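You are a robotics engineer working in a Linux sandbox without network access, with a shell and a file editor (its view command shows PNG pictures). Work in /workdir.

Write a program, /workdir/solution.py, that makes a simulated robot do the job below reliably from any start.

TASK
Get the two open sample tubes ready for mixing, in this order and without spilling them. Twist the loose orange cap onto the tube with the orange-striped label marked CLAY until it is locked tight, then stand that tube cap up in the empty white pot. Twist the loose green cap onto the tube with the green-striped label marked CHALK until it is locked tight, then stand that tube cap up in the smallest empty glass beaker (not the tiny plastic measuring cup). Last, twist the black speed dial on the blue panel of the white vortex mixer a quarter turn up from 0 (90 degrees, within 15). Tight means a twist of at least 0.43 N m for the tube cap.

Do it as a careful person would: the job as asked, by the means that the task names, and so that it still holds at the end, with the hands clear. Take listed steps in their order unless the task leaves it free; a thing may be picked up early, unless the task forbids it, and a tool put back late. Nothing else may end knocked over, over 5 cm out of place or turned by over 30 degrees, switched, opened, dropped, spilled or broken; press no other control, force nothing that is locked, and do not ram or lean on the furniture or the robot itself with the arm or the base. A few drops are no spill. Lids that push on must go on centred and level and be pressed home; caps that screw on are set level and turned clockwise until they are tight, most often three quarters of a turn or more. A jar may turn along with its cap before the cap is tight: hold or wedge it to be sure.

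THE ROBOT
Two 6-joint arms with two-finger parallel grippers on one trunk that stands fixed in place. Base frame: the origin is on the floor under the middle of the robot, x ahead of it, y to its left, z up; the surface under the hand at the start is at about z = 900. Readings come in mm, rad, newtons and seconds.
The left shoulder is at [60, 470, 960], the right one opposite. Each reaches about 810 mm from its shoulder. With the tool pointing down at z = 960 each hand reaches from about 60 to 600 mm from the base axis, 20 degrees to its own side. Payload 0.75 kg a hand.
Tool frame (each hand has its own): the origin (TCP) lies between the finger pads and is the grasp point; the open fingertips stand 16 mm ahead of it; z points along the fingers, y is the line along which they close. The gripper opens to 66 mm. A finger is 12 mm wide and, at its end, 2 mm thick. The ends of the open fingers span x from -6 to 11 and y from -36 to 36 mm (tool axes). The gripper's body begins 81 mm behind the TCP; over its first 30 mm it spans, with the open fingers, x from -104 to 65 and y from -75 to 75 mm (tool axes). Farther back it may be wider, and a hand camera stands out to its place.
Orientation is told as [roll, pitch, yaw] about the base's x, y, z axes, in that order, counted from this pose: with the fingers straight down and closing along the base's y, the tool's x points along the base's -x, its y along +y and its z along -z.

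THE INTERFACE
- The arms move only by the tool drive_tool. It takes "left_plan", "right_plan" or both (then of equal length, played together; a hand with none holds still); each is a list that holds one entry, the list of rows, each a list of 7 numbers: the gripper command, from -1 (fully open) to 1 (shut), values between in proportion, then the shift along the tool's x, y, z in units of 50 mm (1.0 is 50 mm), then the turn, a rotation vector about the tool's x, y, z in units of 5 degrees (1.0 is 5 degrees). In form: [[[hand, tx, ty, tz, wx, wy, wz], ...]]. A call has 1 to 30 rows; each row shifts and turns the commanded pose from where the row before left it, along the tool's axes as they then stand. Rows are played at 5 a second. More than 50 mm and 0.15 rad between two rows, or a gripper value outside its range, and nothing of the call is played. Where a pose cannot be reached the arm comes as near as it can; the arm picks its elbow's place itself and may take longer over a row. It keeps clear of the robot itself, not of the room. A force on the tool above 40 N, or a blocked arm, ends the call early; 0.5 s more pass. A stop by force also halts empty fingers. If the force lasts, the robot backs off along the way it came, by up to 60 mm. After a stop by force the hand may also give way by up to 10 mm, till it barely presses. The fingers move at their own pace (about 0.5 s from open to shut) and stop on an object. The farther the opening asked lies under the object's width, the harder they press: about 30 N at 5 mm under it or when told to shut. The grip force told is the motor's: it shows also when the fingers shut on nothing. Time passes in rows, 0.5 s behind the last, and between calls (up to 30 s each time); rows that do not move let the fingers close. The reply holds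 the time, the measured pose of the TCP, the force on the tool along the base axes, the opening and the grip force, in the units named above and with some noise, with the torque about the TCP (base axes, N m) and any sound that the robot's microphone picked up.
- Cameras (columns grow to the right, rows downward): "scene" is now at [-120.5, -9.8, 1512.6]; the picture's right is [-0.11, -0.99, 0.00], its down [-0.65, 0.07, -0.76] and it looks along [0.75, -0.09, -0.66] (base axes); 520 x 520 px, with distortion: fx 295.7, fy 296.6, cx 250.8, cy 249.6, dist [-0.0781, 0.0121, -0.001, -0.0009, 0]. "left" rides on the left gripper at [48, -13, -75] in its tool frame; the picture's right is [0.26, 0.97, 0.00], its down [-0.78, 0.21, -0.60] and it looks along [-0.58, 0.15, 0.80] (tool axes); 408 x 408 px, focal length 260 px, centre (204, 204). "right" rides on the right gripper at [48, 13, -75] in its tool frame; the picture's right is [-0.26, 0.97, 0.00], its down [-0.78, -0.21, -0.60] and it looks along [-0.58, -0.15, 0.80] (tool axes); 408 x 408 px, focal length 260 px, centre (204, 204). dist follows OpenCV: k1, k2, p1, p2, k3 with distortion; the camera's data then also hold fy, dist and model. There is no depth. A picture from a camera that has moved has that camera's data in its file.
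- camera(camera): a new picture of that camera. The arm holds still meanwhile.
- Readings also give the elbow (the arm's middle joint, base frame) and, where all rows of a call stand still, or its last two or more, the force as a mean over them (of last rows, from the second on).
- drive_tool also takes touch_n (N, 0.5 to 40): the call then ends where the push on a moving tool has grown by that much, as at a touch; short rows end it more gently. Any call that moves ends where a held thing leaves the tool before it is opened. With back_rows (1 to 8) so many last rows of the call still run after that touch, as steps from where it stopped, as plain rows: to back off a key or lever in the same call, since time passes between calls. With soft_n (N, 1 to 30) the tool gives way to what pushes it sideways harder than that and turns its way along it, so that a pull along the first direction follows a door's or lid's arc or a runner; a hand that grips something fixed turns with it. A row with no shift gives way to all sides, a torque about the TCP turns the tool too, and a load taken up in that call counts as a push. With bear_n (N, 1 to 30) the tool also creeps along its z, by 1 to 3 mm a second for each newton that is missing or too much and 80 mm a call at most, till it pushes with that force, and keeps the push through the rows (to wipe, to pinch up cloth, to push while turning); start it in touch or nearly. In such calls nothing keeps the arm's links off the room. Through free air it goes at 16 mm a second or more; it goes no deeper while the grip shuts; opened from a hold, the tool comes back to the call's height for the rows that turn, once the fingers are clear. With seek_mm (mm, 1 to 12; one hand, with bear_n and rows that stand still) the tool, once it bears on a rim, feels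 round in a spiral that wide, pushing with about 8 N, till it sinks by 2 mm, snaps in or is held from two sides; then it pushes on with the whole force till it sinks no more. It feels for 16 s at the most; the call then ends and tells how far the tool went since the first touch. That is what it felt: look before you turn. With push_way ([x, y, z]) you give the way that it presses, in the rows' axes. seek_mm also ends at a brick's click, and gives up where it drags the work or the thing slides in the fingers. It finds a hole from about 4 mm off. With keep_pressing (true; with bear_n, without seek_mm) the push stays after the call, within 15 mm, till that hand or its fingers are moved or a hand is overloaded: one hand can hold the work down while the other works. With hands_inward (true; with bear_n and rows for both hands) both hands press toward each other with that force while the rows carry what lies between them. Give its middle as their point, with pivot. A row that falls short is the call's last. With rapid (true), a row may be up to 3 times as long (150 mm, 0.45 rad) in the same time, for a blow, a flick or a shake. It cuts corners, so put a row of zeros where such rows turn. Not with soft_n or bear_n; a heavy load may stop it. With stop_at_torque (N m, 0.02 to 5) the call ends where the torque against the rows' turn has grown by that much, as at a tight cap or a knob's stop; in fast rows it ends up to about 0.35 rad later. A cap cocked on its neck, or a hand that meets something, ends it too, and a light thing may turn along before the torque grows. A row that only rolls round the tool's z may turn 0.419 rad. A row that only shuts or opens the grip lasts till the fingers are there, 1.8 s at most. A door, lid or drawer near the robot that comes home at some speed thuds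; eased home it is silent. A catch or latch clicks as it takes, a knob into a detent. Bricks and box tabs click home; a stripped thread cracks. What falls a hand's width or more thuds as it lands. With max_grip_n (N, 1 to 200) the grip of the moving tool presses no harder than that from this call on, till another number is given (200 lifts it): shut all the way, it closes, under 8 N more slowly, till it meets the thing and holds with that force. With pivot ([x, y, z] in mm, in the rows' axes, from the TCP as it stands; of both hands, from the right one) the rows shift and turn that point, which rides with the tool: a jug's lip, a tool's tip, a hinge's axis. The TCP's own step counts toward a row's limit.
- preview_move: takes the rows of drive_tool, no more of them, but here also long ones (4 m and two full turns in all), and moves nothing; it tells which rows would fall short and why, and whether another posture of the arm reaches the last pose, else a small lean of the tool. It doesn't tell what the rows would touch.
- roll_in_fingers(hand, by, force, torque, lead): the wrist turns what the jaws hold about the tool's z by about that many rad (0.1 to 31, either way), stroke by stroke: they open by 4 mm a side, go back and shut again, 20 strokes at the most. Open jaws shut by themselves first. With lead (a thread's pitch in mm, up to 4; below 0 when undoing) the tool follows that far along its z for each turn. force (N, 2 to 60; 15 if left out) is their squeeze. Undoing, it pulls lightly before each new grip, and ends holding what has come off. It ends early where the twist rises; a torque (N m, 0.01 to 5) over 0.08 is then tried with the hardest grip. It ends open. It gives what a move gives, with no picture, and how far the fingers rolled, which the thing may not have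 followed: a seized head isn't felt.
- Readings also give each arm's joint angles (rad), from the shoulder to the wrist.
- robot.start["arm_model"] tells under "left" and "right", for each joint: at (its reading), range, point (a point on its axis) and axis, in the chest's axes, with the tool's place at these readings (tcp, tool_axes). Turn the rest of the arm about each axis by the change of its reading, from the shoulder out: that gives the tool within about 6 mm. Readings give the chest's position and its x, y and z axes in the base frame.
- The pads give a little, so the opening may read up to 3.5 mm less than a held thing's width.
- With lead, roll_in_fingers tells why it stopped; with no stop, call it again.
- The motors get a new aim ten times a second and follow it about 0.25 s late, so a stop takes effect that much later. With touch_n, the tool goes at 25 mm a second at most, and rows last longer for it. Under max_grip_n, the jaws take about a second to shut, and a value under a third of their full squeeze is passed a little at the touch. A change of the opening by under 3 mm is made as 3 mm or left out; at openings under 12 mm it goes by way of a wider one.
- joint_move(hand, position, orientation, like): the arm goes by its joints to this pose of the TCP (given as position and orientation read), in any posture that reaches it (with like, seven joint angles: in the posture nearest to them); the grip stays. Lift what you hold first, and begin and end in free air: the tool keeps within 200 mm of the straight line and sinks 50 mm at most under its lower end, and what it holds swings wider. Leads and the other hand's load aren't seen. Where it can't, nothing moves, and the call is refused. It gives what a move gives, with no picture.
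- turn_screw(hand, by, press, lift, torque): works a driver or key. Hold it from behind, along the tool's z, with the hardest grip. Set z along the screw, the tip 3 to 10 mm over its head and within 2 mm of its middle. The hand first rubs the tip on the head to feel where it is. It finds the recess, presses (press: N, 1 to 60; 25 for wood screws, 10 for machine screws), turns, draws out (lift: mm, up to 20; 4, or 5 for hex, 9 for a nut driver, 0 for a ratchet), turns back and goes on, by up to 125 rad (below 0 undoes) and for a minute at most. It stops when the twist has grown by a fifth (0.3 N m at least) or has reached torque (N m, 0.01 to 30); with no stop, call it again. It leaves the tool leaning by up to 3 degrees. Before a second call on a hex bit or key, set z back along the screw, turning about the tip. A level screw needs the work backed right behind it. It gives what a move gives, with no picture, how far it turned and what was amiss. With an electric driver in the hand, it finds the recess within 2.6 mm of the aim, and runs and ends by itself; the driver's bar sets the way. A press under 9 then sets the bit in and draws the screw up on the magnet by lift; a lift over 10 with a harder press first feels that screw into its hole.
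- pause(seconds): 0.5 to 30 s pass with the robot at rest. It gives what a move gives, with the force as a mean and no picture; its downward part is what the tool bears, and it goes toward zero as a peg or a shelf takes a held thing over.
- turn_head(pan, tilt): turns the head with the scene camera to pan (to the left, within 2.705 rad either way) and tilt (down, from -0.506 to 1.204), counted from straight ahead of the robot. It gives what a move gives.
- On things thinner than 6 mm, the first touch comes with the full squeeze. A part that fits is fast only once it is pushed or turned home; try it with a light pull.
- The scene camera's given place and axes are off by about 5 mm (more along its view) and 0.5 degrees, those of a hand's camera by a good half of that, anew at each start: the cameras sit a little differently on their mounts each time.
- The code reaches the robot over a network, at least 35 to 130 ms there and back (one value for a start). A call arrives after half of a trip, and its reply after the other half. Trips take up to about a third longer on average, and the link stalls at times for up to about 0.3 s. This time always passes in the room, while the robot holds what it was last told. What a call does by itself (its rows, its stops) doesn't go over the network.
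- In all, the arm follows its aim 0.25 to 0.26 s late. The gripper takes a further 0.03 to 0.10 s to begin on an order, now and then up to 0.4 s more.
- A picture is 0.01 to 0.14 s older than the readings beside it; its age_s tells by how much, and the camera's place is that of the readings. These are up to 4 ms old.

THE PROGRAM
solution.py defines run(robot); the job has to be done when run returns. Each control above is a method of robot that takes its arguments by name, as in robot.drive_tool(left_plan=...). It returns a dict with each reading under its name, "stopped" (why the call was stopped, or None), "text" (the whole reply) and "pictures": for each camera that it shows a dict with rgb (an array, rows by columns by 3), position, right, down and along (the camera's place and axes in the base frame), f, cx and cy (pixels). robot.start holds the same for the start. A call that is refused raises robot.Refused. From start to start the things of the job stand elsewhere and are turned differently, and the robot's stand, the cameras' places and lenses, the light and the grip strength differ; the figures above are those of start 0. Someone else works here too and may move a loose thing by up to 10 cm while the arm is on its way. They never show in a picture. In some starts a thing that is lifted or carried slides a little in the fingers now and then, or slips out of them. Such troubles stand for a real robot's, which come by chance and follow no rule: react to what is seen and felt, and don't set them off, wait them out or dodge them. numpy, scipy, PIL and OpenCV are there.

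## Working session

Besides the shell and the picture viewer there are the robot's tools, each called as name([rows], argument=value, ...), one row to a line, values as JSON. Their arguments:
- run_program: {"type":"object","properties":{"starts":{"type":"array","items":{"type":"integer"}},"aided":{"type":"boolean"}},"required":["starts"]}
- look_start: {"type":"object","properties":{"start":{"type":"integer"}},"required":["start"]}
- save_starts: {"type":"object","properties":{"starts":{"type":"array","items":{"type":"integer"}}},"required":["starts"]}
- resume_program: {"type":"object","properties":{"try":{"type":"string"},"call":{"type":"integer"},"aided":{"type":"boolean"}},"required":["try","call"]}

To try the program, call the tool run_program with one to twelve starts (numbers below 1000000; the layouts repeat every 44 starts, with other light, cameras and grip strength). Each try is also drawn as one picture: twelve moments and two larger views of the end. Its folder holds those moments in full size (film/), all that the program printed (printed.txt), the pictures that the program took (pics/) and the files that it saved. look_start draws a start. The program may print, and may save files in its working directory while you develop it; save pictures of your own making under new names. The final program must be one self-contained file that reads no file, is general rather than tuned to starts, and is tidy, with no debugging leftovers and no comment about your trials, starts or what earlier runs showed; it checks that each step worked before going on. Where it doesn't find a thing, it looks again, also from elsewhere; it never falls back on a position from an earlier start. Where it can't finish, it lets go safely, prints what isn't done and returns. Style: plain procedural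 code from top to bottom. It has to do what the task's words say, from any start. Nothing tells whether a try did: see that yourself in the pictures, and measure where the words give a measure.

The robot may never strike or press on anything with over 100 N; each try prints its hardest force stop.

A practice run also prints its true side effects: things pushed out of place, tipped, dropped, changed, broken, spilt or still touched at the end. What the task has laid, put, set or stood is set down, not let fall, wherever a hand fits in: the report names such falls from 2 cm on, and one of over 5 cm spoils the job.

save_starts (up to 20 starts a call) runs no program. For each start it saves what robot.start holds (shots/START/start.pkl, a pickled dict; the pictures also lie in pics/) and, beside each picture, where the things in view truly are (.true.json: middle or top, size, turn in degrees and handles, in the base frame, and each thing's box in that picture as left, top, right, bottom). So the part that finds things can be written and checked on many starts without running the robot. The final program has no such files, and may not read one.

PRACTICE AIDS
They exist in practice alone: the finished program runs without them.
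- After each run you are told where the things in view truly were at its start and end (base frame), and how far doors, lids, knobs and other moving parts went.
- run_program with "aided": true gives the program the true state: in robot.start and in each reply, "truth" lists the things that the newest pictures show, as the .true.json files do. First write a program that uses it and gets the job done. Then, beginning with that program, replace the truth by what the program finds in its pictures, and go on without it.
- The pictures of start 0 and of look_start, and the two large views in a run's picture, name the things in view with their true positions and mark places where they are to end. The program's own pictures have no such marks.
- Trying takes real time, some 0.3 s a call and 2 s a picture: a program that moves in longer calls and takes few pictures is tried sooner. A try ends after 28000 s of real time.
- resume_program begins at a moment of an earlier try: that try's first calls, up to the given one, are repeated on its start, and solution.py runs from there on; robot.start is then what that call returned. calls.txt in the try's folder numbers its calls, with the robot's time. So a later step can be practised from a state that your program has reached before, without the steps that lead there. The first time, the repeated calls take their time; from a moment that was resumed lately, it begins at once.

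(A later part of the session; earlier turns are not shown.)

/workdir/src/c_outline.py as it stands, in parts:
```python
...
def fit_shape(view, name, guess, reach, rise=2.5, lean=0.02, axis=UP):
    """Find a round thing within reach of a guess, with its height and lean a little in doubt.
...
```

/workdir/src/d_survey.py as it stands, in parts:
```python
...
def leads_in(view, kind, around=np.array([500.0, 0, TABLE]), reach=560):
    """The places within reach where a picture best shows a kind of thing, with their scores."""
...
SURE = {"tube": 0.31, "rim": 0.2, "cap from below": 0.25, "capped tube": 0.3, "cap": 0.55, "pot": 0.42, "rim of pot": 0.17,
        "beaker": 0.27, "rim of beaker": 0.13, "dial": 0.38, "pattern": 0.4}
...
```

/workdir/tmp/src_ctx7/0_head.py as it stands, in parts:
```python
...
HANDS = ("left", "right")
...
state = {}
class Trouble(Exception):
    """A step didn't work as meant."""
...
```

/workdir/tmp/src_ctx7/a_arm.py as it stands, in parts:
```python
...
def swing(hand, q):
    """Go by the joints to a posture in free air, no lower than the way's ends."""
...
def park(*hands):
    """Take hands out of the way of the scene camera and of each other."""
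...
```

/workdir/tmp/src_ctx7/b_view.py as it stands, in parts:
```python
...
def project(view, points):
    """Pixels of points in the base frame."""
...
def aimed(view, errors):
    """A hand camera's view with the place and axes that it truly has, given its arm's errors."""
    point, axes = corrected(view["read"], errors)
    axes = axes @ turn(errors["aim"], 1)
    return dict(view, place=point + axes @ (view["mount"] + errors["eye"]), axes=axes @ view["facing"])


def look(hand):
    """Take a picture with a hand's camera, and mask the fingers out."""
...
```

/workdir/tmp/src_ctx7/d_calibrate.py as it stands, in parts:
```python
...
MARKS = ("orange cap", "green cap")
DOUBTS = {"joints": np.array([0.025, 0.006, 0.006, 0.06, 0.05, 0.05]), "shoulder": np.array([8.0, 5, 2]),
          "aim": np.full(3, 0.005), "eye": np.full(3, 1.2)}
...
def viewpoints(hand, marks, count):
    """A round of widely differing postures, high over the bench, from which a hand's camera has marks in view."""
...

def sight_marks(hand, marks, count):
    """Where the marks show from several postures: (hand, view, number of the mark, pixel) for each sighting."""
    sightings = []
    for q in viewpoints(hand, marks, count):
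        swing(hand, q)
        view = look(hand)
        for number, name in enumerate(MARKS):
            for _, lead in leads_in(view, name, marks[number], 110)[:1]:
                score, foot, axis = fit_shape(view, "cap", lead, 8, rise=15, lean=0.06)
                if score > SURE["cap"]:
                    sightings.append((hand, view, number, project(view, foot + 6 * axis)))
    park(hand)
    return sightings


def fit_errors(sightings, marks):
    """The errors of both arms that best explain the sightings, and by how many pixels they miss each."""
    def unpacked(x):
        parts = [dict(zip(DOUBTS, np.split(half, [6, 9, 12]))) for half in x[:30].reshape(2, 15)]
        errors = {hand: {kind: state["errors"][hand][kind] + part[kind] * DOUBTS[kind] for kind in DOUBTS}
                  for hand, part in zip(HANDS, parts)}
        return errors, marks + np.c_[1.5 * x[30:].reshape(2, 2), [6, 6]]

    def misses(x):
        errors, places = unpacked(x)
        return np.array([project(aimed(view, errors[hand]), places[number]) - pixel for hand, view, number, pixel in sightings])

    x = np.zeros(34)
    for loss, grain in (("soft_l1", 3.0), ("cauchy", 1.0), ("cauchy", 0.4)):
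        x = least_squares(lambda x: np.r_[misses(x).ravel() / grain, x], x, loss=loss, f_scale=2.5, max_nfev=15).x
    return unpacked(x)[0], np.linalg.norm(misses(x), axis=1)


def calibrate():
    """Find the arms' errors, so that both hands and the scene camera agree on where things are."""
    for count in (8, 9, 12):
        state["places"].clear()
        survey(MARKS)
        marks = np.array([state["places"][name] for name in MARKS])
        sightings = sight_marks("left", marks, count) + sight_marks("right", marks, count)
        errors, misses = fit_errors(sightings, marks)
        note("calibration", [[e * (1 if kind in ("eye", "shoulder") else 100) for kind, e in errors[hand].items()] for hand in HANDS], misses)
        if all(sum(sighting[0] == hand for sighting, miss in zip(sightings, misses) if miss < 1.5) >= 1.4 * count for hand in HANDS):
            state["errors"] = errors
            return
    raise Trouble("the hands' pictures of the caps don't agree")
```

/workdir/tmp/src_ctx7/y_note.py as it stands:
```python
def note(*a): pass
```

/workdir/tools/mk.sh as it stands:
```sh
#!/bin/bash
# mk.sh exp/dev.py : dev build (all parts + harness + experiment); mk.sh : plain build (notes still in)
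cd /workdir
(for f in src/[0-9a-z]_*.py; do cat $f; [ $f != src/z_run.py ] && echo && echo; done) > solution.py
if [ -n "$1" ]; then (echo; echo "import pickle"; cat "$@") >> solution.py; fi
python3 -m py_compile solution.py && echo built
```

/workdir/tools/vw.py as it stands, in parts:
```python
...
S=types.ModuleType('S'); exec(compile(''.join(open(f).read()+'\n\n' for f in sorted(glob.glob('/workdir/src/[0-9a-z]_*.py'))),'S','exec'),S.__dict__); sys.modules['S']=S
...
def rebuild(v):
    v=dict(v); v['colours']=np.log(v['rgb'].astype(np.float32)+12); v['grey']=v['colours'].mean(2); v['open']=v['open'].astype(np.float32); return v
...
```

```bash
cd /workdir; grep -E "calibration|STEP|TROUBLE|survey" runs/043_start4433/dbg.txt | cut -c1-420 | head -8; grep -c . runs/043_start4433/dbg.txt; awk -F/ '$1<45' runs/043_start4433/dbg.txt | grep measure | cut -c1-90 | head -40
```

```text
3/3 STEP calibrate ()
7/8 survey#3 orang[355.,-80.] green[355.,81.]
43/98 calibration (([-1.8,0.6,0.6,11.3,5.9,-9.4] [9.1,1.6,-0.7] [-0.398,0.253,-0.059] [-1.1,1.8,-1.]) ([1.8,0.1,0.4,-1.3,0.4,-0.3] [12.1,6.1,0.4] [-0.162,0.166,-0.005] [1.3,0.2,-0.8])) [0.538,0.23,0.136,0.34,0.099,0.085,0.402,0.036,0.248,0.25,0.131,0.122,0.273,0.144,0.193,0.263,0.224,0.107,0.186,0.071,0.105,0.095,0.07,0.122,0.109,0.223]
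45/98 survey#37 orang[355.,-80.] green[355.,81.]
86/208 calibration (([-2.1,0.7,0.5,11.4,6.6,-9.6] [12.6,-0.5,-2.3] [-0.064,0.056,-0.071] [-1.1,2.6,-1.4]) ([1.7,0.1,0.4,-1.3,0.4,-0.2] [11.8,6.9,0.8] [-0.161,0.466,-0.004] [0.5,0.5,-1.5])) [0.4,0.7,0.3,0.2,1.3,0.4,0.1,0.4,0.6,0.6,1.1,0.9,0.6,0.6,0.4,0.1,0.7,0.1,0.2,0.,0.2,0.2,0.1,0.1,0.1,0.2,0.2,0.3,0.1,0.2,0.2,0.1,0.1,0.2,0.1]
86/208 STEP screw_on (CLAY tube orange cap)
112/278 survey#78 orang[355.,-80.] green[355.,81.] pot[522.,-27.] dial[587.,175.] CLAY [429.,-223.] CHALK[381.,133.] beake[677.,84.]
133/308 survey#81 orang[355.,-80.] green[355.,81.] pot[522.,-27.] dial[587.,175.] CLAY [425.,-200.] CHALK[381.,133.] beake[677.,84.]
251
7/8 measure#1 cap  0.94 [355.4,-79.7,900.] [-0.,-0.,1.] [356.,-80.,900.]
7/8 measure#2 cap  0.94 [355.2,80.7,900.] [0.,-0.,1.] [356.,80.,900.]
10/15 measure#4 cap  0.93 [330.4,-114.1,903.1] [0.002,0.007,1.] [333.4,-117.2,900.]
10/15 measure#5 cap  0.94 [332.2,50.7,900.8] [0.011,0.003,1.] [333.2,50.7,900.]
12/19 measure#6 cap  0.82 [349.,-119.1,927.5] [-0.01,-0.017,1.] [353.4,-124.7,900.]
12/19 measure#7 cap  0.94 [351.8,39.7,906.8] [0.004,0.,1.] [349.2,43.2,900.]
14/23 measure#8 cap  0.60 [304.7,-128.6,908.3] [0.03,0.039,0.999] [309.4,-132.2,900.]
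14/23 measure#9 cap  0.48 [319.5,37.8,900.] [0.006,-0.012,1.] [317.2,38.2,900.]
16/27 measure#10 cap  0.40 [340.3,-7.1,915.2] [-0.012,0.122,0.992] [349.2,-26.8,900.]
18/32 measure#11 cap  0.46 [318.2,-127.6,899.2] [-0.013,0.019,1.] [321.4,-127.2,900.]
18/32 measure#12 cap  0.34 [327.6,52.1,899.1] [0.019,0.039,0.999] [321.2,50.7,900.]
20/37 measure#13 cap  0.94 [325.8,-94.9,896.2] [0.01,-0.007,1.] [325.4,-94.7,900.]
20/37 measure#14 cap  0.94 [330.8,65.,896.6] [0.009,0.013,1.] [329.2,65.7,900.]
22/42 measure#15 cap  0.26 [328.4,-181.4,902.7] [0.026,0.091,0.996] [325.4,-184.7,900.]
22/42 measure#16 cap  0.72 [349.4,29.1,920.3] [-0.008,0.015,1.] [345.2,15.7,900.]
24/46 measure#17 cap  0.92 [305.7,-102.7,886.7] [0.003,0.008,1.] [305.4,-99.7,900.]
24/46 measure#18 cap  0.93 [322.2,55.2,887.6] [0.,-0.003,1.] [321.2,53.2,900.]
28/63 measure#19 cap  0.95 [346.,-84.,898.6] [0.002,0.002,1.] [345.4,-84.7,900.]
28/63 measure#20 cap  0.94 [346.,77.3,900.8] [0.004,0.01,1.] [345.2,75.7,900.]
30/66 measure#21 cap  0.93 [345.9,-86.3,898.4] [0.005,0.007,1.] [345.4,-84.7,900.]
30/66 measure#22 cap  0.94 [345.9,73.9,899.5] [-0.006,0.004,1.] [345.2,75.7,900.]
32/71 measure#23 cap  0.94 [349.1,-81.9,900.4] [-0.002,0.009,1.] [349.4,-82.2,900.]
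32/71 measure#24 cap  0.94 [348.3,85.2,898.5] [-0.003,0.004,1.] [349.2,85.7,900.]
34/76 measure#25 cap  0.94 [352.3,-83.7,900.1] [0.001,0.008,1.] [353.4,-84.7,900.]
34/76 measure#26 cap  0.95 [355.,83.6,899.5] [0.005,0.003,1.] [357.2,83.2,900.]
36/80 measure#27 cap  0.94 [349.8,-86.4,896.8] [0.013,0.002,1.] [349.4,-87.2,900.]
36/80 measure#28 cap  0.94 [349.2,74.8,900.7] [0.009,0.01,1.] [349.2,73.2,900.]
38/86 measure#29 cap  0.91 [347.3,-85.9,900.4] [0.003,-0.,1.] [349.4,-84.7,900.]
38/86 measure#30 cap  0.95 [348.3,76.7,899.6] [0.001,0.003,1.] [349.2,78.2,900.]
40/89 measure#31 cap  0.92 [347.7,-86.3,901.3] [-0.008,0.003,1.] [345.4,-87.2,900.]
40/89 measure#32 cap  0.94 [347.,76.,900.4] [-0.007,0.001,1.] [345.2,78.2,900.]
42/93 measure#33 cap  0.92 [346.2,-87.9,897.] [0.017,-0.003,1.] [345.4,-87.2,900.]
42/93 measure#34 cap  0.94 [347.1,73.3,898.7] [0.01,0.007,1.] [345.2,73.2,900.]
```

```bash
cd /workdir; cp -r src tmp/src_ctx8; python3 - <<'E'
p='src/d_calibrate.py'; s=open(p).read()
old=s[s.index('def sight_marks('):s.index('def fit_errors(')]
s=s.replace(old,'''def tour(hand, marks, count):
    """Pictures of the marks from several postures, as pairs of hand and view."""
    views = []
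    for q in viewpoints(hand, marks, count):
        swing(hand, q)
        views.append((hand, look(hand)))
    park(hand)
    return views


def sight_marks(views, marks, errors):
    """Where the marks show: (hand, view, number of the mark, pixel) for each sighting."""
    sightings = []
    for (hand, view), (number, name) in product(views, enumerate(MARKS)):
        view = aimed(view, errors[hand])
        for _, lead in leads_in(view, name, marks[number], 110)[:1]:
            score, foot, axis = fit_shape(view, "cap", lead, 8, rise=15, lean=0.06)
            if score > SURE["cap"]:
                sightings.append((hand, view, number, project(view, foot + 6 * axis)))
    return sightings


''')
old=s[s.index('        sightings = sight_marks("left"'):s.index('        note("calibration"')]
s=s.replace(old,'''        views, errors = tour("left", marks, count) + tour("right", marks, count), state["errors"]
        # With the first estimate of the errors, the caps' outlines fit better.
        for _ in range(2):
            sightings = sight_marks(views, marks, errors)
            errors, misses = fit_errors(sightings, marks)
''')
open(p,'w').write(s)
E
cat > tmp/t12.py <<'E'
import sys; sys.path.insert(0,'/workdir/tools')
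from vw import *
from multiprocessing import Pool
def job(run):
    L=pickle.load(open('/workdir/runs/'+run+'/views.pkl','rb')); vs=[]; ns=0; marks=[]
    for n,k,a,v,rd in L:
        if k=='survey':
            ns+=1
            if ns==1: sc=rebuild(v)
        if k=='measure' and ns==0: marks.append(a[2])
        if ns==1 and k=='measure' and 'read' in v and a[0]=='cap':
            hand='left' if v['mount'][1]<0 else 'right'
            if not vs or not np.allclose(vs[-1][1]['read'][0],v['read'][0]): vs.append((hand,rebuild(v)))
    marks=np.array(marks[:2]); vs=vs[:16]
    S.state['edge']=200; S.state['errors']={h:{k:0*d for k,d in S.DOUBTS.items()} for h in S.HANDS}
    for h,v in vs:
        S.state['errors'][h]['eye']=(v['place']-v['read'][1])@v['read'][2]-v['mount']
    e=S.state['errors']; out=run+'\n'; t=time.time()
    for _ in range(2):
        sg=S.sight_marks(vs,marks,e); e,m=S.fit_errors(sg,marks)
        out+=' %s rms %.2f max %.2f %s\n'%([sum(x[0]==h for x in sg) for h in S.HANDS],np.sqrt((m**2).mean()),m.max(),np.concatenate([np.r_[e[h]['joints']*100,e[h]['shoulder']] for h in S.HANDS]))
    return out+' %.0f s'%(time.time()-t)
with Pool(2) as p: print('\n'.join(p.map(job,['043_start4433','044_start8823','044_start8805','044_start8810','044_start8831','042_start4417'])))
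E
OMP_NUM_THREADS=1 OPENBLAS_NUM_THREADS=1 python3 tmp/t12.py
```

```text
043_start4433
 [10, 16] rms 0.22 max 0.56 [-1.7  0.6  0.6 11.3  5.9 -9.4  9.   1.6 -0.7  1.7  0.1  0.4 -1.3  0.4 -0.2 12.1  6.1  0.4]
 [13, 16] rms 0.29 max 0.64 [-1.8  0.9  0.6 11.5  6.  -9.6  9.4  0.9 -0.2  1.7  0.1  0.4 -1.3  0.4 -0.3 11.8  6.5  0.5]
 44 s
044_start8823
 [16, 16] rms 0.17 max 0.30 [-0.9  0.1 -0.4  2.8 -0.7  1.1  7.7 -0.3 -1.8 -2.  -0.4 -0.1  5.5 -1.3  2.1  5.1 -0.4  0.1]
 [16, 16] rms 0.17 max 0.37 [-0.9  0.1 -0.4  2.8 -0.7  1.1  7.7 -0.2 -1.7 -1.9 -0.4 -0.1  5.5 -1.3  2.1  5.2 -0.4  0.1]
 48 s
044_start8805
 [16, 16] rms 0.23 max 0.52 [-1.1  0.3 -0.7  2.5 -1.8  2.9  0.6 -1.8 -2.2 -1.5  0.4 -0.2  3.5 -0.6  0.4  1.  -1.8  0.2]
 [16, 16] rms 0.23 max 0.49 [-1.1  0.3 -0.7  2.5 -1.8  2.9  0.6 -1.9 -2.2 -1.5  0.4 -0.2  3.5 -0.5  0.4  1.  -1.8  0.2]
 48 s
044_start8810
 [16, 16] rms 0.31 max 0.70 [-0.9  0.7 -0.6  2.9 -3.4 -2.1 -9.9  0.9 -1.4  0.2 -0.1  0.3  0.3 -1.8 -1.5 -3.1  1.   0.3]
 [16, 16] rms 0.31 max 0.70 [-0.9  0.7 -0.7  2.9 -3.4 -2.1 -9.9  0.8 -1.6  0.2 -0.1  0.2  0.3 -1.8 -1.5 -3.2  1.   0.3]
 48 s
044_start8831
 [16, 15] rms 0.22 max 0.49 [  0.9   0.4  -0.1  -1.9   1.7   3.5  -5.1  -0.8  -0.5  -1.3  -0.3  -0.9   6.1  -1.9  -2.4 -11.2  -5.5  -0.6]
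 [16, 15] rms 0.21 max 0.36 [  0.9   0.4  -0.1  -1.9   1.7   3.5  -5.2  -0.9  -0.4  -1.3  -0.3  -0.9   6.1  -2.   -2.4 -11.3  -5.4  -0.6]
 48 s
042_start4417
 [16, 16] rms 0.20 max 0.40 [ 0.6 -0.  -0.7 -2.7  2.7  2.2 -4.2  5.8 -1.2  0.5 -0.1 -0.2 -0.9  3.2 -3.5 -2.1  3.  -0.2]
 [16, 16] rms 0.19 max 0.40 [ 0.6 -0.1 -0.7 -2.7  2.7  2.2 -4.2  5.7 -1.2  0.5 -0.1 -0.3 -0.9  3.2 -3.6 -2.2  3.1 -0.2]
 53 s
```

```bash
cd /workdir; python3 - <<'E'
p='src/d_calibrate.py'; s=open(p).read()
old=s[s.index('        # With the first estimate'):s.index('    raise Trouble("the hands\' pictures')]
s=s.replace(old,'''        # Where large errors spoil too many sightings, the first estimate helps with a second.
        for _ in range(2):
            sightings = sight_marks(views, marks, errors)
            errors, misses = fit_errors(sightings, marks)
            note("calibration", [[e * (1 if kind in ("eye", "shoulder") else 100) for kind, e in errors[hand].items()] for hand in HANDS], misses)
            agreeing = [sighting[0] for sighting, miss in zip(sightings, misses) if miss < 1.5]
            if min(map(agreeing.count, HANDS)) >= 1.5 * count:
                state["errors"] = errors
                return
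''')
open(p,'w').write(s)
E
tail -22 src/d_calibrate.py; tools/mk.sh exp/dev.py
```

```text
    for loss, grain in (("soft_l1", 3.0), ("cauchy", 1.0), ("cauchy", 0.4)):
        x = least_squares(lambda x: np.r_[misses(x).ravel() / grain, x], x, loss=loss, f_scale=2.5, max_nfev=15).x
    return unpacked(x)[0], np.linalg.norm(misses(x), axis=1)


def calibrate():
    """Find the arms' errors, so that both hands and the scene camera agree on where things are."""
    for count in (8, 9, 12):
        state["places"].clear()
        survey(MARKS)
        marks = np.array([state["places"][name] for name in MARKS])
        views, errors = tour("left", marks, count) + tour("right", marks, count), state["errors"]
        # Where large errors spoil too many sightings, the first estimate helps with a second.
        for _ in range(2):
            sightings = sight_marks(views, marks, errors)
            errors, misses = fit_errors(sightings, marks)
            note("calibration", [[e * (1 if kind in ("eye", "shoulder") else 100) for kind, e in errors[hand].items()] for hand in HANDS], misses)
            agreeing = [sighting[0] for sighting, miss in zip(sightings, misses) if miss < 1.5]
            if min(map(agreeing.count, HANDS)) >= 1.5 * count:
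                state["errors"] = errors
                return
    raise Trouble("the hands' pictures of the caps don't agree")
built
```

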